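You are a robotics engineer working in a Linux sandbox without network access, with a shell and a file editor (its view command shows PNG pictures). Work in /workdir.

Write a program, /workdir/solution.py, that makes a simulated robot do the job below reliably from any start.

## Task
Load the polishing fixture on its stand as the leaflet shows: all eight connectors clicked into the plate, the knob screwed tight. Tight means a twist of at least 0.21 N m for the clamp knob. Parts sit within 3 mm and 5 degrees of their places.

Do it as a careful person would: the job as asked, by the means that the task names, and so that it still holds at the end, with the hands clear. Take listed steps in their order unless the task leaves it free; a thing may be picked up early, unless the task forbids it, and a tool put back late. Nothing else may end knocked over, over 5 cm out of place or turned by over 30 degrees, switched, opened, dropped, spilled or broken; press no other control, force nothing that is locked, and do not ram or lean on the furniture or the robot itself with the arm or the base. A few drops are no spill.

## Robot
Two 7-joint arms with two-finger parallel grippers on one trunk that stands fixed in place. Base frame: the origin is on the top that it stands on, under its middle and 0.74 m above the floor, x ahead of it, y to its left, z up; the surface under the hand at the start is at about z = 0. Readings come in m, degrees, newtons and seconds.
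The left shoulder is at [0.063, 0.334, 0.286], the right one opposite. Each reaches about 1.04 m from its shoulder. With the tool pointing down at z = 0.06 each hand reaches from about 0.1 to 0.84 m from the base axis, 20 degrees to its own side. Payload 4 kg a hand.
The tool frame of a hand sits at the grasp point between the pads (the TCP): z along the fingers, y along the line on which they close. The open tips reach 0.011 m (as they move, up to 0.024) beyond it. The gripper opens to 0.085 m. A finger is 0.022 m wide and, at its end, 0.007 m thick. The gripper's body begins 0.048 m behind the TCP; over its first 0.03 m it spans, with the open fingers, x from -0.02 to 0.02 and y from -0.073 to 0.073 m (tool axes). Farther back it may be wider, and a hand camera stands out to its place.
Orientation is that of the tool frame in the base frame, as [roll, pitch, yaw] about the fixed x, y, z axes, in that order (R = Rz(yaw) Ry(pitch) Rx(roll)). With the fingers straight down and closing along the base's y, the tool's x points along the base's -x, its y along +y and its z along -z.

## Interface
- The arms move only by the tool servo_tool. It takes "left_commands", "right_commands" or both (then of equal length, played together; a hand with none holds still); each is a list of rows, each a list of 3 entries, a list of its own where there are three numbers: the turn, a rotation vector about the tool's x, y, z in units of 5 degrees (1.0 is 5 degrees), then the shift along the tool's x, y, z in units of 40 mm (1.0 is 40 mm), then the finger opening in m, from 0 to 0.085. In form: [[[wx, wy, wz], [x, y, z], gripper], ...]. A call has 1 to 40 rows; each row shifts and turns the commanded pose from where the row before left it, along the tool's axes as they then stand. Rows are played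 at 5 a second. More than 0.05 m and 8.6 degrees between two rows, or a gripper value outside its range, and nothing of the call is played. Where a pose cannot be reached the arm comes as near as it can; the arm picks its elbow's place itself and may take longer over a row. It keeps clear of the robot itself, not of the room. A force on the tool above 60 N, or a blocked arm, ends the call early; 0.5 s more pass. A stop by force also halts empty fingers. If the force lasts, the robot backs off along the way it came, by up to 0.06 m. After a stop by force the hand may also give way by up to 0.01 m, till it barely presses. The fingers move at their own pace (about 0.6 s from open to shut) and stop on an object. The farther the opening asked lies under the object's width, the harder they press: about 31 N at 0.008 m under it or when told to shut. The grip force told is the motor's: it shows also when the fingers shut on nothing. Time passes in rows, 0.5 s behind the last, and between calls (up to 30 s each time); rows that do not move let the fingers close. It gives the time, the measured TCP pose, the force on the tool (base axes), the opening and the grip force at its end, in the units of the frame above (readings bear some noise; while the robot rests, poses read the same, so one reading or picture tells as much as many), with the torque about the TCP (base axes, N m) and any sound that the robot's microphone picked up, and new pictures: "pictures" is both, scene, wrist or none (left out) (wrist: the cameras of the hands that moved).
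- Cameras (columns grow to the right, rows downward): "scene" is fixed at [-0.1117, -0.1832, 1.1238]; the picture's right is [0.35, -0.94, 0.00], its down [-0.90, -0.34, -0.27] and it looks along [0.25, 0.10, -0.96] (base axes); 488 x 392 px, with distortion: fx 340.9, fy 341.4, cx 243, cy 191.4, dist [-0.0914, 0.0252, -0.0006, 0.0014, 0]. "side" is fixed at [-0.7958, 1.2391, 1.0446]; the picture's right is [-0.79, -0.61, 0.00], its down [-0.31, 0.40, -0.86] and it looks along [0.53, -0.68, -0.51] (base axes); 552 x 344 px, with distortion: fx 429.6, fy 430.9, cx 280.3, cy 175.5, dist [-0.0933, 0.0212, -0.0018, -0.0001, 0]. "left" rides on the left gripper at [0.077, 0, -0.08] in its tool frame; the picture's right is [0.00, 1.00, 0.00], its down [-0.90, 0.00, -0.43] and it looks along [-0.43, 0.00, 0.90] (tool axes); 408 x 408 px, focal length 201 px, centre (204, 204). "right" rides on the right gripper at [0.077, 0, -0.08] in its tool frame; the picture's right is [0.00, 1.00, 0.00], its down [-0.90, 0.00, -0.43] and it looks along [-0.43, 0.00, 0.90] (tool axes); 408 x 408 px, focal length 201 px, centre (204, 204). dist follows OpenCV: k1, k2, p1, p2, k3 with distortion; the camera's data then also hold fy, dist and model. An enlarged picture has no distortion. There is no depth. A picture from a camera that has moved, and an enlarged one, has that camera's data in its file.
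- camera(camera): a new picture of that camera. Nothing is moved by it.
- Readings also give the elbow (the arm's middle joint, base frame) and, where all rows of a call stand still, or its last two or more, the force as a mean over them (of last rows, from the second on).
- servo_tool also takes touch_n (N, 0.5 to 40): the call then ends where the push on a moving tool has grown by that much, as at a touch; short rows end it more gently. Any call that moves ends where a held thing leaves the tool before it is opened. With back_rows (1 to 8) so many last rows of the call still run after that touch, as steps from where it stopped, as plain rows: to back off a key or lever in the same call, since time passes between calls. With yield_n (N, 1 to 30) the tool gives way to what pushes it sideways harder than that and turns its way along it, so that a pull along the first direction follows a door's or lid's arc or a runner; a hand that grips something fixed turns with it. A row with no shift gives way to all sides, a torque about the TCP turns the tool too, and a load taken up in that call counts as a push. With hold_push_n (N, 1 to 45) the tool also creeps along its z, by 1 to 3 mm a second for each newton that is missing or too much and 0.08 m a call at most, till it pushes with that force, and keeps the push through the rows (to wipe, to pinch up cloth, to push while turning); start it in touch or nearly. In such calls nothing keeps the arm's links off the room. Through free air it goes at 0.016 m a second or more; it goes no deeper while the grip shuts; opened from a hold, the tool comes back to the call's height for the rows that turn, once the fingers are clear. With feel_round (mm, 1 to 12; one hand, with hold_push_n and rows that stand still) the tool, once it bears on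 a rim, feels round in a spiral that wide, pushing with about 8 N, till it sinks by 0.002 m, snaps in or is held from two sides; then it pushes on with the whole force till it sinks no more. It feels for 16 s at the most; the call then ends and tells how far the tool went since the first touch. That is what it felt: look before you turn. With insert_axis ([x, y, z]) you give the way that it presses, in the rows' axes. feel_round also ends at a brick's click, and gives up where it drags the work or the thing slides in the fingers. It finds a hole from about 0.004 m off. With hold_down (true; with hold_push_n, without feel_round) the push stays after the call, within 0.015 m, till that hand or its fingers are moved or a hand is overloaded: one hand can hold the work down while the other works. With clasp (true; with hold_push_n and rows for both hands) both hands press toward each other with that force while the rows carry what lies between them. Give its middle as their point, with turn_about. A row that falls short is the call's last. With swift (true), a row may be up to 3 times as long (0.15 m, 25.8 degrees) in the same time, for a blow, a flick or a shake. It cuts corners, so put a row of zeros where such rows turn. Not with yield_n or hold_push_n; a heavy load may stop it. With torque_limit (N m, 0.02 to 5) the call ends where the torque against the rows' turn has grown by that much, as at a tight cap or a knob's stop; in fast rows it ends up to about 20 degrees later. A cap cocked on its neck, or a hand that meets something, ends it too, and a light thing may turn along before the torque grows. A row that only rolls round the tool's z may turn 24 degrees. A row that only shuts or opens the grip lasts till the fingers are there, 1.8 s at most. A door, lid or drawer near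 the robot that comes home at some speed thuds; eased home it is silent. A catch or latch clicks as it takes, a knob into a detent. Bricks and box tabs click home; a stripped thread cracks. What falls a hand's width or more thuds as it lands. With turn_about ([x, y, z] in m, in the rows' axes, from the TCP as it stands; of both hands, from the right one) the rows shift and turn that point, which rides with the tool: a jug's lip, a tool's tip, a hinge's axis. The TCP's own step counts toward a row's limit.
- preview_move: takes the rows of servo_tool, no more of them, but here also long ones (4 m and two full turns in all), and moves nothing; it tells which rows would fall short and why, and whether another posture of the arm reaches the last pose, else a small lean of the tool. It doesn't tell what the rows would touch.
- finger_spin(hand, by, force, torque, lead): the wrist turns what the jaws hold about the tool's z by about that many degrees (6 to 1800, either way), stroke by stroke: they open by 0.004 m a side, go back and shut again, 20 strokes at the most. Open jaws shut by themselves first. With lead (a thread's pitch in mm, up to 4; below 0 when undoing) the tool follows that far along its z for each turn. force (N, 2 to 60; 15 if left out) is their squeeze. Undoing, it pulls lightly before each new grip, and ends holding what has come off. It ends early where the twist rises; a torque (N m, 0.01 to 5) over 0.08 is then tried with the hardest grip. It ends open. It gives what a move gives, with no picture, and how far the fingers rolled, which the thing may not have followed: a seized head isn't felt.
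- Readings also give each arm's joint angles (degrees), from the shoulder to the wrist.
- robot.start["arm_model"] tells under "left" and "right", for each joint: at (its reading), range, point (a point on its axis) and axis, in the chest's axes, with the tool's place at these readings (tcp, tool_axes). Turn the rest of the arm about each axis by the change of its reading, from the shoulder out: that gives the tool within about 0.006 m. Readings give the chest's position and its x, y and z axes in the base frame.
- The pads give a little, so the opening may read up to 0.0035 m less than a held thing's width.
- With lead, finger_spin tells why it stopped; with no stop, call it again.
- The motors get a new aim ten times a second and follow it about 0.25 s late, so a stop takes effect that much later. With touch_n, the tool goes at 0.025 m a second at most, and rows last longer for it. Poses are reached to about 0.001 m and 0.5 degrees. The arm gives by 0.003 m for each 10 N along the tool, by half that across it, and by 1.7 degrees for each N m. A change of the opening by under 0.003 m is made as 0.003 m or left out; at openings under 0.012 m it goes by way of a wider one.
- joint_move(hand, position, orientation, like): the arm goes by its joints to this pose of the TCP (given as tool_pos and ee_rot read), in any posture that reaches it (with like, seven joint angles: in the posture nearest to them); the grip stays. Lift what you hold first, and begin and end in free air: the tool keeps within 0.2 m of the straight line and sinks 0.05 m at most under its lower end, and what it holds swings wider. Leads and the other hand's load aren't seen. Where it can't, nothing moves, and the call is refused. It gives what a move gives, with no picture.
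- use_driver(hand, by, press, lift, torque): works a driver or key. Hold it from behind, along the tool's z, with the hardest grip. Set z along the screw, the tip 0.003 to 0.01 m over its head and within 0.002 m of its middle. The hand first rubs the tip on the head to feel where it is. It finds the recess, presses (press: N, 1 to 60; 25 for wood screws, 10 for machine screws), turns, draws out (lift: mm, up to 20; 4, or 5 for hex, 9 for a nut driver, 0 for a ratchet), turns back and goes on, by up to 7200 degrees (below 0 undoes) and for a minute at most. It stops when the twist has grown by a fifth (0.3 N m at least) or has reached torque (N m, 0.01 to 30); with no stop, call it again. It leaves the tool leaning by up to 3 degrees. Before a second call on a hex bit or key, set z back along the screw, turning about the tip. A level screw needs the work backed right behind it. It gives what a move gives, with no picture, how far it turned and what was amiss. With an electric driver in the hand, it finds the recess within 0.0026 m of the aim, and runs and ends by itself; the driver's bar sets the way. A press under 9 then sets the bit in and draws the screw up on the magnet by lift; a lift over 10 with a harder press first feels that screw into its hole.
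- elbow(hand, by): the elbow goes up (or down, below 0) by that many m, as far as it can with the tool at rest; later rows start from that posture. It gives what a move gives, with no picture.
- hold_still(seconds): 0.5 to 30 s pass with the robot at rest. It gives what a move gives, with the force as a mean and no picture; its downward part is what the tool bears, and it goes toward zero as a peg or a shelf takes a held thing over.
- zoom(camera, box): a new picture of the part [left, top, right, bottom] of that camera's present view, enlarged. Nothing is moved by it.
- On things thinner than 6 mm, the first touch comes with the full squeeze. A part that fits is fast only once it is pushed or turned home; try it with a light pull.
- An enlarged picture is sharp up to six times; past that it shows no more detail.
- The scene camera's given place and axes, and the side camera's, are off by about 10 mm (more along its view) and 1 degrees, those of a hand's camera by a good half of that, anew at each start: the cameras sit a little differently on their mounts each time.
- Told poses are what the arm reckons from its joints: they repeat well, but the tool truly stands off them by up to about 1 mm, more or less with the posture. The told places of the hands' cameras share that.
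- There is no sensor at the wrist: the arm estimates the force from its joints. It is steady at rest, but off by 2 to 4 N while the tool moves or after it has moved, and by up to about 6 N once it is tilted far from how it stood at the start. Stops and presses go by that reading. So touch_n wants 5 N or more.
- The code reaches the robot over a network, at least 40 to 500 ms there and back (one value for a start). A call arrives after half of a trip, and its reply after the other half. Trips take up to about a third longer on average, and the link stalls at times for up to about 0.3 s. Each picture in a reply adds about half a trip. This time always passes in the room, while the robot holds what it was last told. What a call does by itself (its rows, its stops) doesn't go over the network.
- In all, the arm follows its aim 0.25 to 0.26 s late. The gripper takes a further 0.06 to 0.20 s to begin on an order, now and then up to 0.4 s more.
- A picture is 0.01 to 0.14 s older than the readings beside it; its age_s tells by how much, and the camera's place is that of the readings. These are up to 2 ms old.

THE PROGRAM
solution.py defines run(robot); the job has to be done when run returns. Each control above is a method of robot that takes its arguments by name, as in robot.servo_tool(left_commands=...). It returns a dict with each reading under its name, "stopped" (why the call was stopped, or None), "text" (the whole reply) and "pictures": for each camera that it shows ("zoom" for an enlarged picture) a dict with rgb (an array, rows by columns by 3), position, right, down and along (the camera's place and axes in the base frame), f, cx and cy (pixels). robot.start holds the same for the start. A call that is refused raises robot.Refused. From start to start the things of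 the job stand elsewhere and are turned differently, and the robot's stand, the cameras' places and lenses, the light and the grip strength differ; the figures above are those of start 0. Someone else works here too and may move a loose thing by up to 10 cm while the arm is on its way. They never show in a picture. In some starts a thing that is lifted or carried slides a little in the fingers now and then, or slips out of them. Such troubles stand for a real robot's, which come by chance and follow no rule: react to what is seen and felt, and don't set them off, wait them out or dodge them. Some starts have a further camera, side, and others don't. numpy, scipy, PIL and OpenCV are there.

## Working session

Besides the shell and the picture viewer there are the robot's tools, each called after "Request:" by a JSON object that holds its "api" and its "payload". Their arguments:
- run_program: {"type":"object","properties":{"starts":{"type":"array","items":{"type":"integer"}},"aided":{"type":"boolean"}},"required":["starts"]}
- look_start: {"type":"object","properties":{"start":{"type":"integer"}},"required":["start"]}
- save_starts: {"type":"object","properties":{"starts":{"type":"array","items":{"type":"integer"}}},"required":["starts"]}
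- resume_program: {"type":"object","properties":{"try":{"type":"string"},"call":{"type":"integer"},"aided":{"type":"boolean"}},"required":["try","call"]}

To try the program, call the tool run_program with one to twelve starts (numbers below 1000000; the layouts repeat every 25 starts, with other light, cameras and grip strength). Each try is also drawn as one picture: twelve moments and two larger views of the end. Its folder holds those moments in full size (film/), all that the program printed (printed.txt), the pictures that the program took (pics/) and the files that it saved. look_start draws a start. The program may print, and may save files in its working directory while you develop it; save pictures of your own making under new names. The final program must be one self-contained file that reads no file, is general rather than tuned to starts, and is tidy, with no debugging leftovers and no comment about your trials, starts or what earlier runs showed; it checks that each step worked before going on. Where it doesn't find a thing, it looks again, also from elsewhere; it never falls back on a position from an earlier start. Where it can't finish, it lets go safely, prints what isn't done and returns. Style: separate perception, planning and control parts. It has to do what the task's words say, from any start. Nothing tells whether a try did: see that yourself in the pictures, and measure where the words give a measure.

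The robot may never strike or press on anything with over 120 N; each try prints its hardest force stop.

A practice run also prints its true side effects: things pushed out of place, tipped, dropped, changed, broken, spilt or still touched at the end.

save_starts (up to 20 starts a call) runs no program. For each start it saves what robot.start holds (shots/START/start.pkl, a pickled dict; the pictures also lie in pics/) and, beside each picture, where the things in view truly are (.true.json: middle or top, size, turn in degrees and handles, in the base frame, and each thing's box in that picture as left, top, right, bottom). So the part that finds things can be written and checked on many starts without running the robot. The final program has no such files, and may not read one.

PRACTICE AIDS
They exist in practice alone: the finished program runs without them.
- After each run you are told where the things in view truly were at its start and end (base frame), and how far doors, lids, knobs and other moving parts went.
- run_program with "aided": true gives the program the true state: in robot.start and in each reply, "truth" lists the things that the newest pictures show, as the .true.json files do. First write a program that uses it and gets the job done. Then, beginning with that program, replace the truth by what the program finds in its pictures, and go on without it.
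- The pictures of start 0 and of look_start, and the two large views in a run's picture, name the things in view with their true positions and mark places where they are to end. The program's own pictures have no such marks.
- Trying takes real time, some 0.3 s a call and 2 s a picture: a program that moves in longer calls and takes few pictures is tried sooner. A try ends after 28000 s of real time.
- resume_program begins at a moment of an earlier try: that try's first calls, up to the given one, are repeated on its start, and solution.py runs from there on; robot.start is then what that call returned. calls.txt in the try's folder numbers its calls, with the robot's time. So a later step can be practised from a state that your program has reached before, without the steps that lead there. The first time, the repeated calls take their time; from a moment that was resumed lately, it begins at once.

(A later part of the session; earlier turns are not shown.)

```bash
cd /workdir && cat src/g_plan.py src/h_control.py
```

```text
PATH_MARGIN = 15 * MM
MOST_LEAN = 35
DICE = np.random.default_rng(0)


def line_points(start, end, step=2.5):
    return np.linspace(start, end, int(np.abs(end - start).max() / step) + 2)


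class PathSearch:
    """Joint paths with room to spare, by two trees that grow towards each other."""

    def __init__(self, space, gap, load, start, end):
        self.space, self.gap, self.load = space, gap, load
        self.ends = np.array([start, end])
        self.spare = space.room(self.ends, gap, load) - MM

    def free(self, joints):
        """Near its ends, a path may have as little room as they have."""
        distances = np.abs(joints[:, None] - self.ends).max(axis=2)
        margin = np.minimum(PATH_MARGIN, np.min(self.spare + distances * 0.4 * MM, axis=1))
        free = self.space.room(joints, self.gap, self.load) >= margin
        if self.load:
            poses = self.space.kinematics.forward(np.vstack([self.ends, joints]))[0] @ self.load[1]
            leans = np.array([lean_of(pose) for pose in poses])
            free &= leans[2:] < leans[:2].max() + MOST_LEAN
        return free

    def clear(self, start, end):
        points = line_points(start, end)
        return self.free(points[::5]).all() and self.free(points).all()

    def grow(self, tree, aim, most):
        """Grow the tree from its nearest node towards the aim; tells whether it got there."""
        path = min(tree, key=lambda path: np.linalg.norm(path[-1] - aim))
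        points = line_points(path[-1], aim)
        reached = np.append(self.free(points[:most]), False).argmin()
        if reached > 2 or reached == len(points):
            tree.append(path + [points[reached - 1]])
        return reached == len(points)

    def shortened(self, path):
        for _ in range(3):
            points = np.vstack([np.linspace(a, b, 3, endpoint=False) for a, b in zip(path, path[1:])] + [path[-1]])[::-1]
            path, index = [points[0]], 0
            while index < len(points) - 1:
                index = next((k for k in range(len(points) - 1, index + 1, -1) if self.clear(points[index], points[k])), index + 1)
                path.append(points[index])
        return path[::-1]

    def find(self, rounds=400):
        start, end = self.ends
        if self.clear(start, end):
            return [start, end]
        trees = [[[start]], [[end]]]
        low, high = self.space.kinematics.limits.T + [[4], [-4]]
        for count in range(rounds):
            one, other = trees[count % 2], trees[1 - count % 2]
            aim = start + DICE.random() * (end - start) + DICE.normal(0, min(15 + count / 2, 70), 7)
            self.grow(one, np.clip(aim, low, high), 16)
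            if self.grow(other, one[-1][-1], None):
                return self.shortened(trees[0][-1] + trees[1][-1][-2::-1])
        return None


def in_legs(kinematics, path):
    """The path's stops, with more of them where the tool would stray far from the straight line."""
    stops = []
    for start, end in zip(path, path[1:]):
        track = kinematics.forward(np.linspace(start, end, 13))[0][:, :3, 3]
        strays = np.linalg.norm(track - np.linspace(track[0], track[-1], 13), axis=1).max() > 0.16
        sinks = track[:, 2].min() < track[[0, -1], 2].min() - 0.035
        stops += in_legs(kinematics, [start, (start + end) / 2, end]) if strays or sinks else [end]
    return stops


@dataclass(frozen=True)
class Grip:
    """How a kind is held, in mm: its widths along y and x, the height of the fingertips over its bottom,
    and how much wider than it the fingers open."""
    widths: tuple
    tips: float
    spare: float

    @property
    def yaws(self):
        return range(0, 360, 15 if len(self.widths) == 1 else 90)

    def width(self, yaw):
        return self.widths[yaw // 90 % len(self.widths)] * MM

    def opening(self):
        return (max(self.widths) + self.spare) * MM

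    def grasp(self, yaw, tilt):
        """The tool's pose in the part's frame; tilted fingers take the part near their lower corner."""
        turn = pointing_down(yaw, tilt)
        on_tips = -6 * MM * np.sign(tilt), 0, finger_reach(self.width(yaw))
        return frame((self.tips + 2.5 * abs(turn[2, 0])) * MM * UP - turn @ on_tips, turn)


GRIPS = {PLATE: Grip((12,), 41, 24), CONNECTOR: Grip((8, 9), 16, 8), GUIDE: Grip((30,), 8, 14),
         LARGE_RING: Grip((56,), 4, 14), SMALL_RING: Grip((42,), 3.5, 14), KNOB: Grip((32,), 3.5, 14)}
TILT_COSTS = {0: 0, 15: 6, -15: 8, 30: 14, -30: 18, 45: 28}
HOVER = 0.145
ARM_CHANGE_COST = 7


def rise_over(pose):
    """How far a part is lifted from this pose before it travels."""
    return max(HOVER - pose[2, 3], 0.06)


@dataclass
class Stance:
    """A way to come down on a part or a seat: the grasp's yaw and tilt, the joint angles above it and the cost."""
    target: Thing
    yaw: int
    tilt: int
    joints: np.ndarray
    cost: float


@dataclass
class Transfer:
    arm: object
    pick: Stance
    place: Stance
    cost: float


def stances(space, targets, tilts, shunned):
    grip = GRIPS[targets[0].kind]
    keys = list(itertools.product(targets, grip.yaws, tilts))
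    tools = np.array([target.pose @ grip.grasp(yaw, tilt) for target, yaw, tilt in keys])
    costs, joints = space.approaches(tools, np.array([rise_over(key[0].pose) for key in keys]), grip.opening())
    for posture in shunned:
        costs[np.abs(joints - posture).max(axis=2) < 20] = np.inf
    return [Stance(*keys[row], joints[row, column], costs[row, column])
            for row in range(len(keys)) for column in np.argsort(costs[row])[:5] if np.isfinite(costs[row, column])]


def pair_up(arm, picks, places, extra):
    """The cheapest transfer for each pair of part and seat that one grasp can join."""
    def table(group):
        return [np.array(column) for column in zip(*[(id(s.target), s.yaw, s.tilt, s.joints, s.cost) for s in group])]

    if not picks or not places:
        return []
    (parts, yaws, tilts, above, costs), (seats, seat_yaws, seat_tilts, above_seat, seat_costs) = table(picks), table(places)
    costs = costs + travel_time(arm.joints, above) + [TILT_COSTS[tilt] + extra for tilt in tilts]
    period = picks[0].target.kind.period or 1
    rows, columns = np.nonzero((tilts[:, None] == seat_tilts) & ((yaws[:, None] - seat_yaws) % period == 0))
    totals = costs[rows] + seat_costs[columns] + travel_time(above[rows], above_seat[columns])
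    order = np.argsort(totals)
    firsts = np.unique(np.column_stack([parts[rows], seats[columns]])[order], axis=0, return_index=True)[1]
    return [Transfer(arm, picks[rows[k]], places[columns[k]], totals[k]) for k in order[firsts]]


def cheapest(transfers, part=None, seat=None):
    fitting = [one for one in transfers if part in (None, one.pick.target) and seat in (None, one.place.target)]
    return min(fitting, key=lambda transfer: transfer.cost, default=None)


REST = np.array([-55, -10, 0, 95, 0, 70, 0.0])
REGRASP_COST = 60


class Planner:
    """Chooses hands, grasps and paths. Of an arm it reads the kinematics, joints, gap and shunned postures."""

    def __init__(self, world, arms):
        self.world, self.arms = world, arms

    def other(self, arm):
        return next(other for other in self.arms if other is not arm)

    def obstacles(self, without=(), seats=()):
        things = [thing for thing in [*self.world.things, *seats] if thing not in without and thing.carrier not in self.arms]
        walls = [] if self.world.partition is None else [moved_balls(self.world.partition, PARTITION)]
        return np.vstack([MAST, *walls, *[moved_balls(thing.pose, BODIES[thing.kind]) for thing in things]])

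    def space(self, arm, without=(), seats=(), other_joints=REST, floor=0.0):
        other = arm_balls(self.other(arm).kinematics, other_joints)
        return Space(arm.kinematics, np.vstack([self.obstacles(without, seats), other]), floor)

    def picks(self, arm, parts, tilts):
        return [stance for part in parts for stance in stances(self.space(arm, [part]), [part], tilts, arm.shunned)]

    def places(self, arm, seats, tilts, part):
        """Each seat is taken to be the last of them that is filled."""
        return [stance for seat in seats for stance in stances(self.space(arm, [seat, part], seats), [seat], tilts, arm.shunned)]

    def free_spots(self, kind, near, count=8):
        """Seats on the bare mat, near a pose and well away from everything."""
        obstacles = np.vstack([self.obstacles(), *[column_balls(arm.kinematics) for arm in self.arms]])
        obstacles = obstacles[obstacles[:, 2] < 0.3]
        steps = np.arange(-0.36, 0.37, 0.02)
        spots = near[:2, 3] + np.array(list(itertools.product(steps, steps)))
        room = np.array([min(np.min(np.linalg.norm(obstacles[:, :2] - spot, axis=1) - obstacles[:, 3]),
                             cv2.pointPolygonTest(self.world.mat.astype(np.float32), tuple(spot), True) - 0.04) for spot in spots])
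        merit = np.where(room > kind.radius + 0.03, np.minimum(room - kind.radius, 0.06) - 0.15 * np.hypot(*(spots - near[:2, 3]).T), -np.inf)
        seats = []
        for _ in range(count):
            if np.isfinite(merit.max()):
                spot = spots[merit.argmax()]
                seats += [Thing(kind, upright(*spot, 0, yaw_of(near) + yaw)) for yaw in ([0] if kind.is_round else range(0, 180, 45))]
                merit[np.hypot(*(spots - spot).T) < 0.07] = -np.inf
        return seats

    def by_way_of_table(self, part, seat, tilts, busy):
        """The first half of a transfer that changes its grasp or its hand at a free spot."""
        spots, there, onward = self.free_spots(part.kind, seat.pose), [], []
        for arm in self.arms if spots else ():
            at_spots = stances(self.space(arm, [part]), spots, list(TILT_COSTS), arm.shunned)
            there += pair_up(arm, self.picks(arm, [part], list(TILT_COSTS)), at_spots, ARM_CHANGE_COST * (arm is not busy))
            onward += pair_up(arm, at_spots, self.places(arm, [seat], tilts, part), 0)
        halves = [(cheapest(there, seat=spot), cheapest(onward, part=spot)) for spot in spots]
        return cheapest([replace(one, cost=one.cost + other.cost) for one, other in halves if one and other])

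    def next_transfer(self, parts, seats, tilts, busy):
        """Match the parts to the seats, and give the cheapest transfer that brings one of them on."""
        direct = [transfer for arm in self.arms for transfer in pair_up(
            arm, self.picks(arm, parts, tilts), self.places(arm, seats, tilts, parts[0]), ARM_CHANGE_COST * (arm is not busy))]
        best = [[cheapest(direct, part, seat) for seat in seats] for part in parts]
        costs = np.array([[one.cost if one else REGRASP_COST for one in row] for row in best])
        for row, column in sorted(zip(*linear_sum_assignment(costs)), key=lambda pair: costs[pair]):
            transfer = best[row][column] or self.by_way_of_table(parts[row], seats[column], tilts, busy)
            if transfer:
                return transfer
        return cheapest(direct)

    def onward(self, arm, held, seats, tilts):
        """The cheapest way to set down a part that is held in this stance: in a seat, or else on a free spot."""
        part, here = held.target, [replace(held, joints=arm.joints)]
        transfer = cheapest(pair_up(arm, here, self.places(arm, seats, [held.tilt], part), 0)) if seats and held.tilt in tilts else None
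        spots = [] if transfer else self.free_spots(part.kind, upright(*part.pose[:2, 3]))
        return transfer or spots and cheapest(pair_up(arm, here, stances(self.space(arm), spots, [held.tilt], arm.shunned), 0))

    def floor(self):
        """How high the hand travels: over all parts, and over everything while the bench isn't known."""
        return 0.35 if self.world.partition is None else 0.105

    def viewpoint(self, point, busy):
        """An arm and joint angles from which its camera looks down on the point, or None."""
        turns = [pointing_down(yaw, tilt) for yaw in range(0, 360, 30) for tilt in (0, 20, -15)]
        heights = self.floor() + np.array([0.17, 0.27])
        sights = [(turn, turn @ CAMERA_MOUNT[:3, 2], height) for turn in turns for height in heights]
        tools = np.array([frame(point - sight * height / -sight[2] - turn @ CAMERA_MOUNT[:3, 3], turn) for turn, sight, height in sights])
        best = np.inf, None
        for arm in self.arms:
            costs, joints = self.space(arm, floor=self.floor() + 0.02).approaches(tools, np.zeros(len(tools)), arm.gap)
            costs += travel_time(arm.joints, joints) + ARM_CHANGE_COST * (arm is not busy)
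            for posture in arm.shunned:
                costs[np.abs(joints - posture).max(axis=2) < 20] = np.inf
            if costs.min() < best[0]:
                best = costs.min(), (arm, joints[np.unravel_index(costs.argmin(), costs.shape)])
        return best[1]

    def path(self, arm, goal):
        """Stops on the way to the goal's joint angles, or None."""
        load = next(((thing.kind, thing.place) for thing in self.world.on(arm)), None)
        space = self.space(arm, other_joints=self.other(arm).joints, floor=self.floor())
        path = PathSearch(space, arm.gap, load, arm.joints, goal).find()
        return path and in_legs(arm.kinematics, path)


# ======================================================================================================
# Control
# ======================================================================================================

class Setback(Exception):
    """Something didn't work out; the step may be tried again."""


class Camera:
    """The scene camera, or the camera of an arm."""

    def __init__(self, robot, name, arm=None):
        self.robot, self.name, self.arm = robot, name, arm
        self.lens = View(robot.start["pictures"][name])
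        self.mount, self.drift = CAMERA_MOUNT, np.eye(4)

    def view(self, picture):
        return View(picture, self.mount, self.arm.gap) if self.arm else View(picture, drift=self.drift)

    def enlarge(self, low, high):
        return self.robot.zoom(camera=self.name, box=[int(edge) for edge in (*low, *high)])["pictures"]["zoom"]

    def look(self, points=None):
        """A new view: the whole picture, or the part of it that shows these points."""
        if points is None:
            return self.view(self.robot.camera(camera=self.name)["pictures"][self.name])
        lens = copy.copy(self.lens)
        lens.pose = self.arm.pose @ self.mount if self.arm else self.drift @ lens.pose
        pixels = np.clip(lens.project(points), 0, lens.size)
        half = np.clip(np.max(np.ptp(pixels, axis=0) / lens.size), 1 / 6, 1) * lens.size / 2
        centre = np.clip((pixels.min(axis=0) + pixels.max(axis=0)) / 2, half, lens.size - half)
        return self.view(self.enlarge(centre - half, centre + half))

    def calibrate(self):
        """Find the camera's true place on the hand from the open fingers."""
        for _ in range(2):
            mount, score = find_mount([self.enlarge((left, 220), (left + 120, 340)) for left in (30, 258)], self.arm.gap)
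            if score > 0.7:
                self.mount = mount
                return


class Arm:
    """One arm: its last readings and the moves that it can make."""

    def __init__(self, robot, side):
        self.robot, self.side = robot, side
        chest = frame(robot.start["chest position"], np.transpose(robot.start["chest axes"]))
        self.kinematics = Kinematics(robot.start["arm_model"][side], chest)
        self.camera = Camera(robot, side, self)
        self.shunned, self.opening = [], WIDEST
        self.note(robot.start)

    def note(self, reply):
        turn = Rotation.from_euler("xyz", reply[f"{self.side}_ee_rot"], degrees=True).as_matrix()
        self.pose = frame(reply[f"{self.side}_tool_pos"], turn)
        self.joints, self.gap = np.array(reply[f"{self.side}_joint angles"], float), reply[f"{self.side}_finger_gap"]
        self.force, self.torque = np.array(reply[f"{self.side}_force"]), np.array(reply[f"{self.side}_torque"])
        self.stopped, self.text = reply.get("stopped"), reply.get("text", "")
        self.heard = " ".join(line for line in self.text.splitlines() if line.startswith("heard"))

    def rows(self, start, targets, step):
        rows = []
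        for target in targets:
            turn, shift = turn_vector(start[:3, :3].T @ target[:3, :3]), target[:3, 3] - start[:3, 3]
            count = int(max(np.linalg.norm(shift) / step, np.linalg.norm(turn) / 6)) + 1
            for index in range(count):
                axes = start[:3, :3] @ turning(turn * index / count)
                rows.append([(turn / count / 5).tolist(), (shift @ axes / count / 0.04).tolist(), float(self.opening)])
            start = target
        return rows

    def play(self, rows, **options):
        for first in range(0, len(rows), 40):
            try:
                self.note(self.robot.servo_tool(**{f"{self.side}_commands": rows[first:first + 40]}, pictures="none", **options))
            except self.robot.Refused as refusal:
                raise Setback(f"a move was refused: {refusal}") from refusal
            if self.stopped:
                break

    def move(self, *targets, step=0.02, aim=None, **options):
        """Go straight through the targets. aim is the last commanded pose, where the hand presses and stands off it."""
        self.play(self.rows(self.pose if aim is None else aim, targets, step), **options)

    def stand(self, rows=2, **options):
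        self.play([[[0, 0, 0], [0, 0, 0], float(self.opening)]] * rows, **options)

    def set_fingers(self, opening):
        self.opening = opening
        self.stand()

    def can_reach(self, *targets):
        rows = self.rows(self.pose, targets, 0.03)[:40]
        return "fall short" not in self.robot.preview_move(**{f"{self.side}_commands": rows})["text"]

    def jump(self, joints):
        """Go straight to these joint angles."""
        pose = self.kinematics.forward(joints[None])[0][0]
        orientation = Rotation.from_matrix(pose[:3, :3]).as_euler("xyz", degrees=True)
        try:
            self.note(self.robot.joint_move(hand=self.side, position=pose[:3, 3].tolist(), orientation=orientation.tolist(), like=joints.tolist()))
        except self.robot.Refused as refusal:
            raise Setback(f"a joint move was refused: {refusal}") from refusal
        if self.stopped or np.abs(self.joints - joints).max() > 25:
            raise Setback(f"the {self.side} arm didn't arrive: {self.stopped}")

    def spin(self, by, **options):
        self.note(self.robot.finger_spin(hand=self.side, by=by, **options))
        self.opening = self.gap


class Pilot:
    """Moves one arm at a time across the bench, while the other rests out of its way."""

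    def __init__(self, planner):
        self.planner, self.busy = planner, None

    def follow(self, arm, goal):
        try:
            stops = self.planner.path(arm, goal)
            if not stops:
                raise Setback(f"the {arm.side} arm has no free path")
            for joints in stops:
                arm.jump(joints)
        except Setback:
            arm.shunned.append(goal)
            raise

    def rest(self, arm):
        if np.abs(arm.joints - REST).max() > 15:
            self.follow(arm, REST)

    def travel(self, arm, goal):
        self.rest(self.planner.other(arm))
        self.busy = arm
        if np.abs(arm.joints - goal).max() > 3:
            self.follow(arm, goal)
```

```bash
cd /workdir && cat src/i_job.py debug.py build.sh dev.py
```

```text
# ======================================================================================================
# The job
# ======================================================================================================

STACK = {PLATE: 0.030, GUIDE: 0.058, LARGE_RING: 0.0865, SMALL_RING: 0.1005, KNOB: 0.1145}
SURE = 0.5


class Lookout:
    """Keeps the world up to date by taking views."""

    def __init__(self, robot, world, pilot):
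        self.world, self.pilot, self.arms = world, pilot, pilot.planner.arms
        self.scene = Camera(robot, "scene")

    def is_free(self, pose, seeker):
        """Whether nothing else that is known lies at this place."""
        others = [thing for thing in self.world.things if thing is not seeker and thing.carrier is None]
        return not any(thing.kind.covers(apply(inverse(thing.pose), pose[:3, 3])) for thing in others)

    def search(self, camera, table, thing):
        """The pose at which an enlarged view confirms the thing on this map, or None."""
        for guess in table.guesses(thing.kind, 4, 0.5):
            if self.is_free(guess, thing):
                fit = fit_on_table(camera.look(apply(guess, thing.kind.hull(15))), thing.kind, guess, any_yaw=True)
                if fit.score > SURE and fit.seen > 0.5:
                    return fit.pose
        return None

    def scan(self, camera, centre, reach):
        table = TableMap(camera.look(), centre, reach)
        for thing in [thing for thing in self.world.lost if thing.kind.outline]:
            pose = self.search(camera, table, thing)
            if pose is not None:
                self.world.find(thing, pose)

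    def learn_bench(self):
        """Register the scene camera on the things found so far, and find the leaflet, the mat and the partition in it."""
        if not self.world.things:
            return
        self.scene.drift = np.eye(4)
        drift, score = find_drift(self.scene.look(), [(thing.kind, thing.pose) for thing in self.world.things])
        if score < 0.4:
            return
        self.scene.drift = drift
        self.scan(self.scene, (0.25, -0.05), 0.7)
        view, stand = self.scene.look(), self.world.one(STAND)
        leaflet = max((fit_leaflet([view], guess, 20) for guess in guess_leaflet(view)), key=lambda fit: fit.score)
        if stand and leaflet.score > 0.3:
            self.world.things.append(Thing(LEAFLET, leaflet.pose))
            self.world.mat = mat_corners(view)
            self.world.partition = find_partition(self.world.mat, bench_frame(stand.pose, leaflet.pose), leaflet.pose)

    def survey(self):
        self.world.lost += [Thing(kind, np.eye(4)) for kind in (STAND, HOLDER, HOLDER, PLATE, GUIDE, LARGE_RING, SMALL_RING, KNOB)]
        for arm in self.arms:
            arm.camera.calibrate()
            self.scan(arm.camera, (0.25, -0.05), 0.6)
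        self.learn_bench()
        self.seek()

    def seek(self, near=None):
        """Look for what is lost: with both arms at rest, then from one place after another."""
        def done():
            return not self.world.lost and self.world.partition is not None

        spots = np.array([(x, y, 0) for x in (0.3, 0.05, 0.52) for y in (-0.1, 0.15, -0.35, 0.4, -0.58)])
        if near is not None:
            spots = np.vstack([near[:3, 3] * (1, 1, 0), spots[np.argsort(np.linalg.norm(spots - near[:3, 3], axis=1))]])
        for index, spot in enumerate(spots):
            if done():
                return
            try:
                if index == (0 if near is None else 1):
                    for arm in self.arms:
                        self.pilot.rest(arm)
                    self.learn_bench() if self.world.partition is None else self.scan(self.scene, (0.25, -0.05), 0.7)
                viewpoint = not done() and self.pilot.planner.viewpoint(spot, self.pilot.busy)
                if viewpoint:
                    self.pilot.travel(*viewpoint)
                    self.scan(viewpoint[0].camera, spot, 0.3)
                    if self.world.partition is None:
                        self.learn_bench()
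            except Setback as setback:
                print(f"While looking around, {setback}.")

    def track(self, view, thing):
        """Correct the place of a thing that should be where it was; tells whether it is."""
        pose = upright(*thing.pose[:2, 3], 0 if thing.carrier is None else STACK[thing.kind], yaw_of(thing.pose))
        fit = fit_on_table(view, thing.kind, pose)
        if fit.score > SURE - 0.05 and fit.seen > 0.12:
            thing.put(fit.pose, thing.carrier)
            return True
        return False

    def check_around(self, arm, centre):
        """Follow the loose things near the hand that somebody has moved; tells whether there were any."""
        view, moved = arm.camera.look(), False
        for thing in self.world.things:
            if thing.carrier is None and thing.kind not in (STAND, LEAFLET, CONNECTOR) and apart(thing.pose, centre) < 0.25:
                fit = fit_on_table(view, thing.kind, thing.pose)
                if fit.score < 0.4 and np.mean(view.shows(view.project(apply(thing.pose, thing.kind.hull())))) > 0.5:
                    pose = self.search(arm.camera, TableMap(view, thing.pose[:2, 3], 0.12 + thing.kind.radius), thing)
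                    if pose is not None:
                        moved |= apart(pose, thing.pose) > 8 * MM
                        thing.put(pose)
        return moved

    def check_part(self, arm, part):
        """Measure a part that is about to be taken."""
        thing = part.carrier if part.kind is CONNECTOR else part
        view = arm.camera.look(apply(thing.pose, thing.kind.hull(10)))
        if not self.track(view, thing):
            self.world.lose(thing)
            raise Setback(f"the {thing.kind.name} isn't where it was")
        if part.kind is CONNECTOR and shows_connector(view, part.pose) is False:
            self.world.lose(part)
            raise Setback("a connector isn't in its slot")

    def check_hold(self, arm, part, seat):
        """Measure the held part in the fingers, and what it is to be set on."""
        anchor = seat.carrier
        points = [apply(part.pose, part.kind.hull(6)), *([apply(anchor.pose, anchor.kind.hull(5))] if anchor else [])]
        view = arm.camera.look(np.vstack(points))
        fit = fit_held(view, part.kind, part.pose, arm.gap)
        if fit.score > 0.4:
            part.put(fit.pose, arm)
        if anchor:
            view.hide(apply(part.pose, part.kind.hull(2)))
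            self.track(view, anchor)


ENTRIES = {PLATE: 10 * MM, CONNECTOR: 10 * MM, GUIDE: 67 * MM, LARGE_RING: 38.5 * MM, SMALL_RING: 24.5 * MM, KNOB: 10.5 * MM}
TOUCH = 9
HARDEST_PUSH = 48
KNOB_LEAD, KNOB_TORQUE = 1.25, 0.32


class Handler:
    """Takes parts and sets them down."""

    def __init__(self, world, pilot, lookout):
        self.world, self.pilot, self.lookout = world, pilot, lookout
        self.held = None

    def descend(self, arm, stance, way):
        """Follow the way down but for its last pose, once the arm is known to reach that."""
        if not arm.can_reach(*way):
            arm.shunned.append(stance.joints)
            raise Setback(f"the {arm.side} arm can't come down in this posture")
        arm.move(*way[:-1])

    def lift_clear(self, arm, top):
        """Rise straight up, to the height of this pose."""
        arm.move(shifted(arm.pose, max(top[2, 3] - arm.pose[2, 3], 0) * UP))

    def pick(self, arm, stance):
        part, grip = stance.target, GRIPS[stance.target.kind]
        grasp, planned = grip.grasp(stance.yaw, stance.tilt), part.pose
        self.pilot.travel(arm, stance.joints)
        if self.lookout.check_around(arm, planned):
            raise Setback("something was moved")
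        self.lookout.check_part(arm, part)
        top, near = rise_over(planned), max(0.07 - planned[2, 3], (part.kind.size[2] + 8) * MM) - grip.tips * MM
        arm.opening = grip.opening()
        above = shifted(part.pose @ grasp, top * UP)
        self.descend(arm, stance, [above, shifted(part.pose @ grasp, near * UP), part.pose @ grasp])
        try:
            self.lookout.check_part(arm, part)
            goal = part.pose @ grasp
            arm.move(shifted(goal, near * UP), goal, step=0.005, touch_n=TOUCH)
            if arm.pose[2, 3] > goal[2, 3] + 2.5 * MM:
                arm.shunned.append(stance.joints)
                raise Setback(f"the fingers met something beside the {part.kind.name}")
            arm.set_fingers(0.0)
            if not self.holds(arm, stance):
                arm.set_fingers(grip.opening())
                raise Setback(f"the fingers didn't close on the {part.kind.name}")
            part.put(part.pose, arm)
            part.place[1, 3] = inverse(grasp)[1, 3]
            self.held = stance
        finally:
            self.lift_clear(arm, above)

    def holds(self, arm, stance):
        return abs(arm.gap - GRIPS[stance.target.kind].width(stance.yaw)) < 4 * MM

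    def check_grip(self, arm):
        if not self.holds(arm, self.held):
            raise Setback(f"the {self.held.target.kind.name} slipped out")

    def place(self, arm, stance):
        part, seat = self.held.target, stance.target
        self.check_grip(arm)
        self.pilot.travel(arm, stance.joints)
        self.check_grip(arm)
        self.lookout.check_hold(arm, part, seat)
        entry = ENTRIES[part.kind] if seat.carrier else 0.0

        def tool_at(height):
            spin = yaw_of(inverse(seat.pose) @ part.pose)
            spin = part.kind.period * round(spin / part.kind.period) if part.kind.period else spin
            return shifted(seat.pose @ upright(0, 0, 0, spin), height * UP) @ inverse(part.place)

        above = tool_at(rise_over(seat.pose))
        self.descend(arm, stance, [above, tool_at(entry + 14 * MM), tool_at(0)])
        try:
            for _ in range(3):
                self.check_grip(arm)
                self.lookout.check_hold(arm, part, seat)
                off, goal = apart(part.pose, seat.pose), tool_at(0)
                arm.move(tool_at(entry + 4 * MM), step=0.005)
                if off < 1.2 * MM:
                    break
            if apart(arm.pose, goal) > 0.35 * MM:
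                arm.move(tool_at(entry + 3 * MM))
            if seat.carrier and part.kind is CONNECTOR:
                self.click_in(arm, goal)
            elif seat.carrier and part.kind is KNOB:
                self.screw_on(arm, goal)
            else:
                self.lower(arm, part, goal)
            arm.set_fingers(GRIPS[part.kind].opening())
            part.put(goal @ part.place, seat.carrier)
            self.held = None
        finally:
            self.lift_clear(arm, above)
        self.check_seat(arm, part)

    def sink(self, arm, goal, force):
        """Go straight down until the force is felt or the goal is passed; gives the height left."""
        arm.move(shifted(arm.pose, (goal[2, 3] - 5 * MM - arm.pose[2, 3]) * UP), step=0.004, touch_n=force)
        self.check_grip(arm)
        return arm.pose[2, 3] - goal[2, 3]

    def feel_in(self, arm, force):
        arm.stand(hold_push_n=force, feel_round=4, insert_axis=(-arm.pose[2, :3]).tolist())

    def lower(self, arm, part, goal):
        if self.sink(arm, goal, TOUCH) > 2.5 * MM:
            self.feel_in(arm, TOUCH)
            if self.sink(arm, goal, TOUCH + 3) > 2.5 * MM:
                raise Setback(f"the {part.kind.name} doesn't go down")

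    def click_in(self, arm, goal):
        left = self.sink(arm, goal, 13)
        if left > 7.5 * MM and "snap" not in arm.heard:
            self.feel_in(arm, 12)
            if arm.pose[2, 3] - goal[2, 3] > 7.5 * MM:
                raise Setback("the connector doesn't find its socket")
        aim, step = arm.pose, 6 * MM
        while "snap" not in arm.heard and arm.force[2] < HARDEST_PUSH and arm.pose[2, 3] > goal[2, 3] - 5 * MM:
            arm.move(shifted(aim, -step * UP), step=0.002, aim=aim)
            aim, step = shifted(aim, -step * UP), 2.5 * MM
            if arm.stopped:
                aim = arm.pose
                break
        clicked = "snap" in arm.heard
        arm.move(arm.pose, step=0.005, aim=aim)
        if not clicked:
            raise Setback("the connector doesn't click")

    def screw_on(self, arm, goal):
        self.sink(arm, goal, 6)
        for _ in range(4):
            arm.spin(1800, force=15, torque=KNOB_TORQUE, lead=KNOB_LEAD)
            if arm.stopped:
                break

    def check_seat(self, arm, part):
        view = arm.camera.look(apply(part.pose, part.kind.hull(10)))
        if part.kind is CONNECTOR:
            seen = shows_connector(view, part.pose) is not False
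        else:
            seen = self.lookout.track(view, part)
        if not seen:
            print(f"The {part.kind.name} isn't seen in its place.")


class Job:
    def __init__(self, robot):
        self.world, self.arms = World(), [Arm(robot, side) for side in ("left", "right")]
        self.planner = Planner(self.world, self.arms)
        self.pilot = Pilot(self.planner)
        self.lookout = Lookout(robot, self.world, self.pilot)
        self.handler = Handler(self.world, self.pilot, self.lookout)

    def fill(self, parts, seats, tilts=tuple(TILT_COSTS)):
        """Bring the parts into the seats, trying again after setbacks."""
        setbacks = 0
        while seats:
            try:
                if self.handler.held:
                    transfer = self.planner.onward(self.pilot.busy, self.handler.held, seats, tilts)
                else:
                    if self.world.lost:
                        self.lookout.seek(self.world.lost[0].pose)
                    transfer = self.planner.next_transfer(parts, seats, tilts, self.pilot.busy)
                if not transfer:
                    raise Setback(f"no grasp brings the {parts[0].kind.name} on")
                if not self.handler.held:
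                    self.handler.pick(transfer.arm, transfer.pick)
                self.handler.place(transfer.arm, transfer.place)
                if transfer.place.target in seats:
                    seats.remove(transfer.place.target)
                    parts.remove(transfer.pick.target)
                    setbacks = 0
                    for arm in self.arms:
                        arm.shunned.clear()
            except Setback as setback:
                setbacks += 1
                print(f"Setback: {setback}.")
                if setbacks > 4 or "slipped" in str(setback):
                    raise

    def run(self):
        world = self.world
        self.lookout.survey()
        stand, plate, guide = world.one(STAND), world.one(PLATE), world.one(GUIDE)
        for holder in world.all(HOLDER):
            world.things += [Thing(CONNECTOR, frame((spot + 8 * UP) * MM), holder) for spot in SLOT_SPOTS]
        bench = inverse(bench_frame(stand.pose, world.one(LEAFLET).pose))

        def far_first(things):
            return sorted(things, key=lambda thing: -(bench @ thing.pose)[1, 3])

        far, near = far_first(world.all(HOLDER))
        self.fill([plate], [Thing(PLATE, frame(STACK[PLATE] * UP), stand)])
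        sockets = far_first([Thing(CONNECTOR, frame((spot + 3 * UP) * MM), plate) for spot in SOCKET_SPOTS])
        self.fill(world.on(far), sockets[:4])
        self.fill(world.on(near), sockets[4:])
        self.fill([guide], [Thing(GUIDE, frame((STACK[GUIDE] - STACK[PLATE]) * UP), plate)])
        for kind in (LARGE_RING, SMALL_RING, KNOB):
            self.fill([world.one(kind)], [Thing(kind, frame((STACK[kind] - STACK[GUIDE]) * UP), guide)], (0,) if kind is KNOB else tuple(TILT_COSTS))
        self.pilot.rest(self.pilot.busy)


def run(robot):
    try:
        Job(robot).run()
    except Setback as setback:
        print(f"Not done: {setback}.")


# ---- practice only ----
import pickle, traceback, time
np.set_printoptions(precision=2, suppress=True, linewidth=200)
_F = open("debug.txt", "w"); _LOG = []; _N = dict(calls=0, t=0.0, pics=0); _print = print
def _say(*a): _print(f"[{_N['calls']} t{_N['t']:.0f}]", *a, file=_F); _F.flush()
def print(*a): _say("PRINT", *a); _print(*a)
def _d(P): return f"{P[:3,3]/MM} y{yaw_of(P):.1f} l{turn_vector(P[:3,:3]@turning((0,0,-yaw_of(P))))[:2]}"
class _Robot:
    def __init__(s, r): s._r = r; s.start = r.start; s.Refused = r.Refused
    def __getattr__(s, name):
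        def call(**k):
            _N["calls"] += 1
            try: r = getattr(s._r, name)(**k)
            except s.Refused as e: _say("REFUSED", name, e); raise
            _N["t"] = r.get("t", _N["t"])
            side = k.get("hand") or next((x[:-9] for x in k if x.endswith("_commands")), None)
            if name == "preview_move":
                if "fall short" in r["text"]: _say("preview", r["text"][:400])
            elif side:
                extra = [l for l in r["text"].split("\n") if not l.startswith(("left_", "right_", "chest", "t:", "right joints allow", "left joints allow"))]
                opt = {a: b for a, b in k.items() if a not in ("hand", "position", "orientation", "like", "pictures") and not a.endswith("_commands")}
                e = f" dq{np.abs(np.array(r[side+'_joint angles'])-k['like']).max():.0f} q{np.array(r[side+'_joint angles']).round()}" if name == "joint_move" else ""
                _say(f"  {name[:5]} {side[0]} {opt or ''} {np.array(r[side+'_tool_pos'])*1e3} F{np.array(r[side+'_force'])} g{r[side+'_finger_gap']*1e3:.1f}{e}", r["stopped"] or "", extra or "", f"T{r[side+'_torque']}" if name == "finger_spin" else "")
            return r
        return call
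def _wrap(owner, name, after=None, before=None):
    f = owner[name] if isinstance(owner, dict) else getattr(owner, name)
    def g(*a, **k):
        if before: before(*a, **k)
        r = f(*a, **k)
        if after: after(r, *a, **k)
        return r
    if isinstance(owner, dict): owner[name] = g
    else: setattr(owner, name, g)
def _view(v, cam, pic):
    _N["pics"] += 1; v.n = _N["pics"]
    _LOG.append(dict(n=v.n, call=_N["calls"], cam=cam.name, mount=cam.mount if cam.arm else None, gap=cam.arm and cam.arm.gap, drift=cam.drift, fits=[],
                     pic={k: x for k, x in pic.items() if k != "rgb"}, jpg=cv2.imencode(".png", pic["rgb"][..., ::-1])[1].tobytes()))
_wrap(Camera, "view", _view)
def _fit(tag):
    def after(f, view, kind, pose, *a, **k):
        _LOG[view.n - 1]["fits"].append((tag, kind.name, pose, f.pose, f.score))
        if tag == "held": _say(f"  held#{view.n} {kind.name} d{(inverse(view.tool)@f.pose)[:3,3]/MM-(inverse(view.tool)@pose)[:3,3]/MM} r{turn_vector(view.tool[:3,:3].T@f.pose[:3,:3]@pose[:3,:3].T@view.tool[:3,:3])} s{f.score:.2f}/{f.seen:.2f} at {f.pose[:3,3]/MM}")
        elif view.focal[0] > 205 and view.distortion is None or f.score < .5: _say(f"  fit#{view.n} {kind.name} {f.pose[:3,3]/MM} d{(f.pose[:3,3]-pose[:3,3])/MM} y{yaw_of(f.pose):.1f} s{f.score:.2f}/{f.seen:.2f}")
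    return after
_wrap(globals(), "fit_on_table", _fit("table")); _wrap(globals(), "fit_held", _fit("held"))
_wrap(globals(), "find_mount", lambda r, *a: _say("mount", round(r[1], 2), (r[0][:3, 3] - CAMERA_MOUNT[:3, 3]) / MM))
_wrap(globals(), "find_drift", lambda r, *a: _say("drift", round(r[1], 2)))
_wrap(Lookout, "survey", lambda r, s: _say("WORLD", [(t.kind.name, t.pose[:2, 3].round(3).tolist(), round(yaw_of(t.pose))) for t in s.world.things], "LOST", [t.kind.name for t in s.world.lost]))
def _save(): pickle.dump(_LOG, open("log.pkl", "wb"))
_wrap(Handler, "pick", before=lambda s, arm, st: _say("PICK", st.target.kind.name, arm.side, f"y{st.yaw} t{st.tilt} c{st.cost:.0f}", st.target.pose[:3, 3] / MM))
_wrap(Handler, "place", before=lambda s, arm, st: _say("PLACE", st.target.kind.name, arm.side, f"y{st.yaw} t{st.tilt} c{st.cost:.0f}", st.target.pose[:3, 3] / MM, "" if st.target.carrier else "STAGE"))
_run = run
def run(robot):
    try: _run(_Robot(robot))
    except Exception: print(traceback.format_exc())
    finally: _save(); _print("end", _N)
#!/bin/bash
cd /workdir; cat src/a_*.py src/b_*.py src/c_*.py src/d_*.py src/d2_*.py src/e_*.py src/f_*.py src/g_*.py src/h_*.py src/i_*.py > final.py
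if [ "$1" = final ]; then cp final.py solution.py; else cat final.py debug.py $@ > solution.py; fi
python3 -m pyflakes final.py 2>/dev/null; python3 -c "import final" && wc -l final.py
import pickle,glob,time,sys,os
import numpy as np,cv2
from tools import mont
np.set_printoptions(precision=2,suppress=True,linewidth=170)
def load(*names):
    g=sys._getframe(1).f_globals
    for n in names:
        f=glob.glob(f'/workdir/src/{n}_*.py')[0]; exec(compile(open(f).read(),f,'exec'),g)
def draw(g,view,outline,pose,w=2,scale=1.0,im=None):
    im=cv2.resize(np.clip(view.image[...,::-1],0,255).astype(np.uint8),None,fx=scale,fy=scale,interpolation=cv2.INTER_CUBIC) if im is None else im
    i,n,f,ok=g['find_edges'](view,outline,pose,w); p=view.project(g['apply'](pose,outline.points[i]))
    good=ok&(np.abs(np.sum((p-f)*n,1))<.8)
    for a,o in zip(p,good): cv2.circle(im,tuple(np.round(((a+.5)*scale-.5)*16).astype(int)),16,(0,255,0) if o else (0,0,255),-1,cv2.LINE_AA,4)
    return im
def fitdims(g,views,make,pose,p,free,windows=(6,4,3,2,2)):
    from scipy.optimize import least_squares
    p=dict(p); d=np.zeros(3+3*len(views))
    def at(d,k): return g['frame'](pose[:3,3]+np.array([d[0],d[1],0])*1e-3+d[3+3*k:6+3*k]*1e-3,g['turning']((0,0,d[2]))@pose[:3,:3])
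    for w in windows:
        E=[g['find_edges'](v,make(p),at(d,k),w) for k,v in enumerate(views)]
        def res(x):
            o=make(dict(p,**dict(zip(free,x)))); dd=x[len(free):]
            return np.concatenate([np.sum((v.project(g['apply'](at(dd,k),o.points[i]))-f)*n,1)[ok] for k,(v,(i,n,f,ok)) in enumerate(zip(views,E))]+[dd[3:]/.15])
        r=least_squares(res,np.concatenate([[p[k] for k in free],d]),loss='cauchy',f_scale=max(.3,w/6),max_nfev=8)
        p.update(zip(free,r.x)); d=r.x[len(free):]
    print({k:round(float(p[k]),2) for k in free},d[:3],'med',round(np.median(np.abs(r.fun)),2))
    return p,[at(d,k) for k in range(len(views))]
```

```bash
cd /workdir && grep -n "PICK\|PLACE\|PRINT" runs/012_start3/debug.txt | cut -c1-160; tail -32 runs/012_start3/debug.txt | cut -c1-420
```

```text
14:[18 t0] PICK polishing plate right y330 t0 c0 [214.69 188.2    0.72]
21:[26 t29] PRINT Setback: the polishing plate isn't where it was.
24:[29 t31] PICK polishing plate right y285 t0 c0 [250.9  247.33   0.79]
32:[38 t45] PLACE polishing plate right y285 t0 c0 [256.57   0.44  29.12] 
44:[48 t58] PICK connector right y270 t0 c4 [ 325.54 -125.37    7.8 ]
52:[57 t70] PLACE connector right y270 t0 c3 [300.67 -18.13  33.48] 
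71:[75 t92] PICK connector right y180 t0 c1 [ 327.16 -210.14    7.51]
80:[84 t106] PLACE connector right y180 t0 c4 [274.61  44.61  33.53] 
96:[99 t123] PICK connector right y180 t0 c1 [ 328.58 -252.44    7.66]
104:[108 t136] PLACE connector right y180 t0 c4 [274.55 -44.43  33.6 ] 
117:[120 t150] PICK connector right y270 t0 c1 [ 326.08 -168.67    7.81]
125:[129 t166] PLACE connector right y270 t0 c4 [300.46  17.29  33.4 ] 
138:[141 t192] PICK connector right y270 t0 c4 [162.58 -49.75   7.63]
146:[150 t204] PLACE connector right y270 t0 c4 [211.86 -18.92  33.44] 
162:[165 t220] PICK connector right y270 t0 c5 [165.32 -92.43   7.6 ]
170:[174 t232] PLACE connector right y270 t0 c4 [211.73  18.03  33.54] 
187:[190 t250] PICK connector right y180 t15 c1 [ 167.97 -134.36    7.55]
196:[199 t264] PLACE connector right y180 t15 c1 [238.29  43.84  33.75] 
211:[213 t281] PICK connector left y180 t0 c0 [ 170.92 -176.29    7.77]
222:[225 t308] PLACE connector left y180 t0 c3 [236.94 -44.82  33.79] 
237:[239 t324] PICK boot guide left y330 t-15 c1 [266.72 452.65   0.45]
245:[248 t338] PLACE boot guide left y195 t-15 c0 [256.04  -0.11  58.96] 
258:[259 t352] PICK large ring weight right y330 t-15 c0 [ 281.71 -430.94   -0.75]
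268:[270 t373] PLACE large ring weight right y30 t-15 c0 [255.04   0.15  87.94] 
281:[281 t388] PICK small ring weight right y330 t0 c0 [ 487.44 -259.83   -0.3 ]
291:[292 t407] PLACE small ring weight right y60 t0 c0 [255.1   -0.48 101.55] 
304:[303 t420] PICK clamp knob right y60 t0 c0 [341.55 158.25  -0.16]
312:[312 t434] PLACE clamp knob right y60 t0 c0 [255.39   0.03 115.58] 
325:[323 t467] PRINT The clamp knob isn't seen in its place.
[297 t413]   servo r  [256.8   0.2 166.8] F[-1.1  0.3 -1.2] g41.2   
[298 t413]   held#90 small ring weight d[-0.59  0.02  0.33] r[-0.22 -0.02  0.02] s0.62/0.76 at [255.72  -0.02 140.54]
[298 t413]   fit#90 boot guide [255.39   0.03  59.08] d[-0.11  0.    1.08] y-45.8 s0.86/0.77
[299 t415]   servo r  [256.5   0.2 156.1] F[-1.1  0.5 -1.2] g41.2   
[300 t417]   servo r {'touch_n': 9} [256.7  -0.2 127. ] F[-1.7 -0.3  0.6] g40.9 stopped in row 9 (right hand): the force on the tool changed by as much as was asked; the commanded pose now lies on the row's line, as far along as the tool got ["stopped in row 9 (right hand): the force on the tool changed by as much as was asked; the commanded pose now lies on the row's line, as far along as the tool got"] 
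[301 t419]   servo r  [256.7  -0.2 127. ] F[-1.6  0.   0.2] g56.4   
[302 t420]   servo r  [256.1   0.3 187.9] F[-0.9  0.4 -0.9] g56.4   
[303 t420]   fit#91 small ring weight [255.77  -0.18 100.88] d[ 0.38 -0.21  0.38] y44.1 s0.91/1.00
[303 t420] PICK clamp knob right y60 t0 c0 [341.55 158.25  -0.16]
[304 t424]   joint r  [340.9 159.  171.5] F[-2.5 -0.3 -0.7] g56.4 dq0 q[ 49.  43. -20.  72.  15.  68. -10.]   
[306 t424]   fit#93 clamp knob [340.37 158.36  -0.06] d[-1.18  0.1  -0.06] y0.0 s0.60/1.00
[308 t426]   servo r  [340.9 157.9  94.8] F[-1.4 -0.5 -0.8] g46.5   
[309 t426]   fit#94 clamp knob [340.26 158.5   -0.64] d[-0.11  0.14 -0.64] y0.0 s0.68/1.00
[310 t430]   servo r {'touch_n': 9} [340.5 158.1  25.3] F[-1.   0.9  0.6] g46.5   
[311 t432]   servo r  [340.4 158.2  26.1] F[-1.5 -0.2 -0.4] g30.7   
[312 t434]   servo r  [339.5 157.5 172. ] F[-1.7  0.6 -1.6] g30.7   
[312 t434] PLACE clamp knob right y60 t0 c0 [255.39   0.03 115.58] 
[313 t437]   joint r  [254.7   0.2 203.2] F[-1.5  1.1 -0.9] g30.7 dq2 q[ 58.  17.  -2. 107.   1.  56. -46.]   
[314 t437]   held#95 clamp knob d[-3.96  0.33  4.47] r[ 0.05 -2.02  0.01] s0.64/0.70 at [251.25  -1.19 171.99]
[314 t437]   fit#95 boot guide [255.52   0.03  59.23] d[ 0.13 -0.    1.23] y-45.7 s0.85/0.95
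[316 t439]   servo r  [258.6   0.7 170.9] F[-1.2 -0.6  0.7] g30.7   
[317 t439]   held#96 clamp knob d[-0.27 -0.17 -0.17] r[ 0.02 -0.05  0.01] s0.62/0.70 at [255.79   0.1  139.74]
[317 t439]   fit#96 boot guide [255.52  -0.05  59.34] d[ 0.   -0.08  1.34] y-45.7 s0.87/0.77
[318 t440]   servo r  [258.3   0.4 161.5] F[-0.6  0.4 -0.6] g30.7   
[319 t442]   servo r {'touch_n': 6} [258.3   0.6 151.3] F[-1.3  0.   0.3] g30.7 stopped in row 5 (right hand): the force on the tool changed by as much as was asked; the commanded pose now lies on the row's line, as far along as the tool got ["stopped in row 5 (right hand): the force on the tool changed by as much as was asked; the commanded pose now lies on the row's line, as far along as the tool got"] 
[320 t464]   finge r {'by': 1800, 'force': 15, 'torque': 0.32, 'lead': 1.25} [259.2   1.1 149. ] F[-1.2  0.4  0. ] g0.0 the grip shut on nothing ['fingers rolled: 160.0', 'strokes: 2', 'stopped: the grip shut on nothing'] T[-0.07, -0.2, 0.04]
[321 t466]   servo r  [259.3   1.1 149. ] F[-1.   0.3  0. ] g46.5   
[322 t467]   servo r  [259.1   0.8 206.8] F[-0.8  0.8 -2.2] g46.5   
[323 t467]   fit#97 clamp knob [258.19   3.55 114.46] d[ 2.67  3.6  -0.04] y-45.7 s0.15/1.00
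[323 t467] PRINT The clamp knob isn't seen in its place.
[324 t471]   joint r  [ 457.9 -315.3  327.1] F[-1.3  1.3 -1.2] g46.5 dq5 q[  8.   3.   6. 101.  -0.  62. -12.]   
[325 t474]   joint r  [ 273.4 -633.1  446.6] F[ 0.3  1.1 -0.4] g46.5 dq3 q[-52. -10.   2.  95.   1.  70.  -1.]   
```

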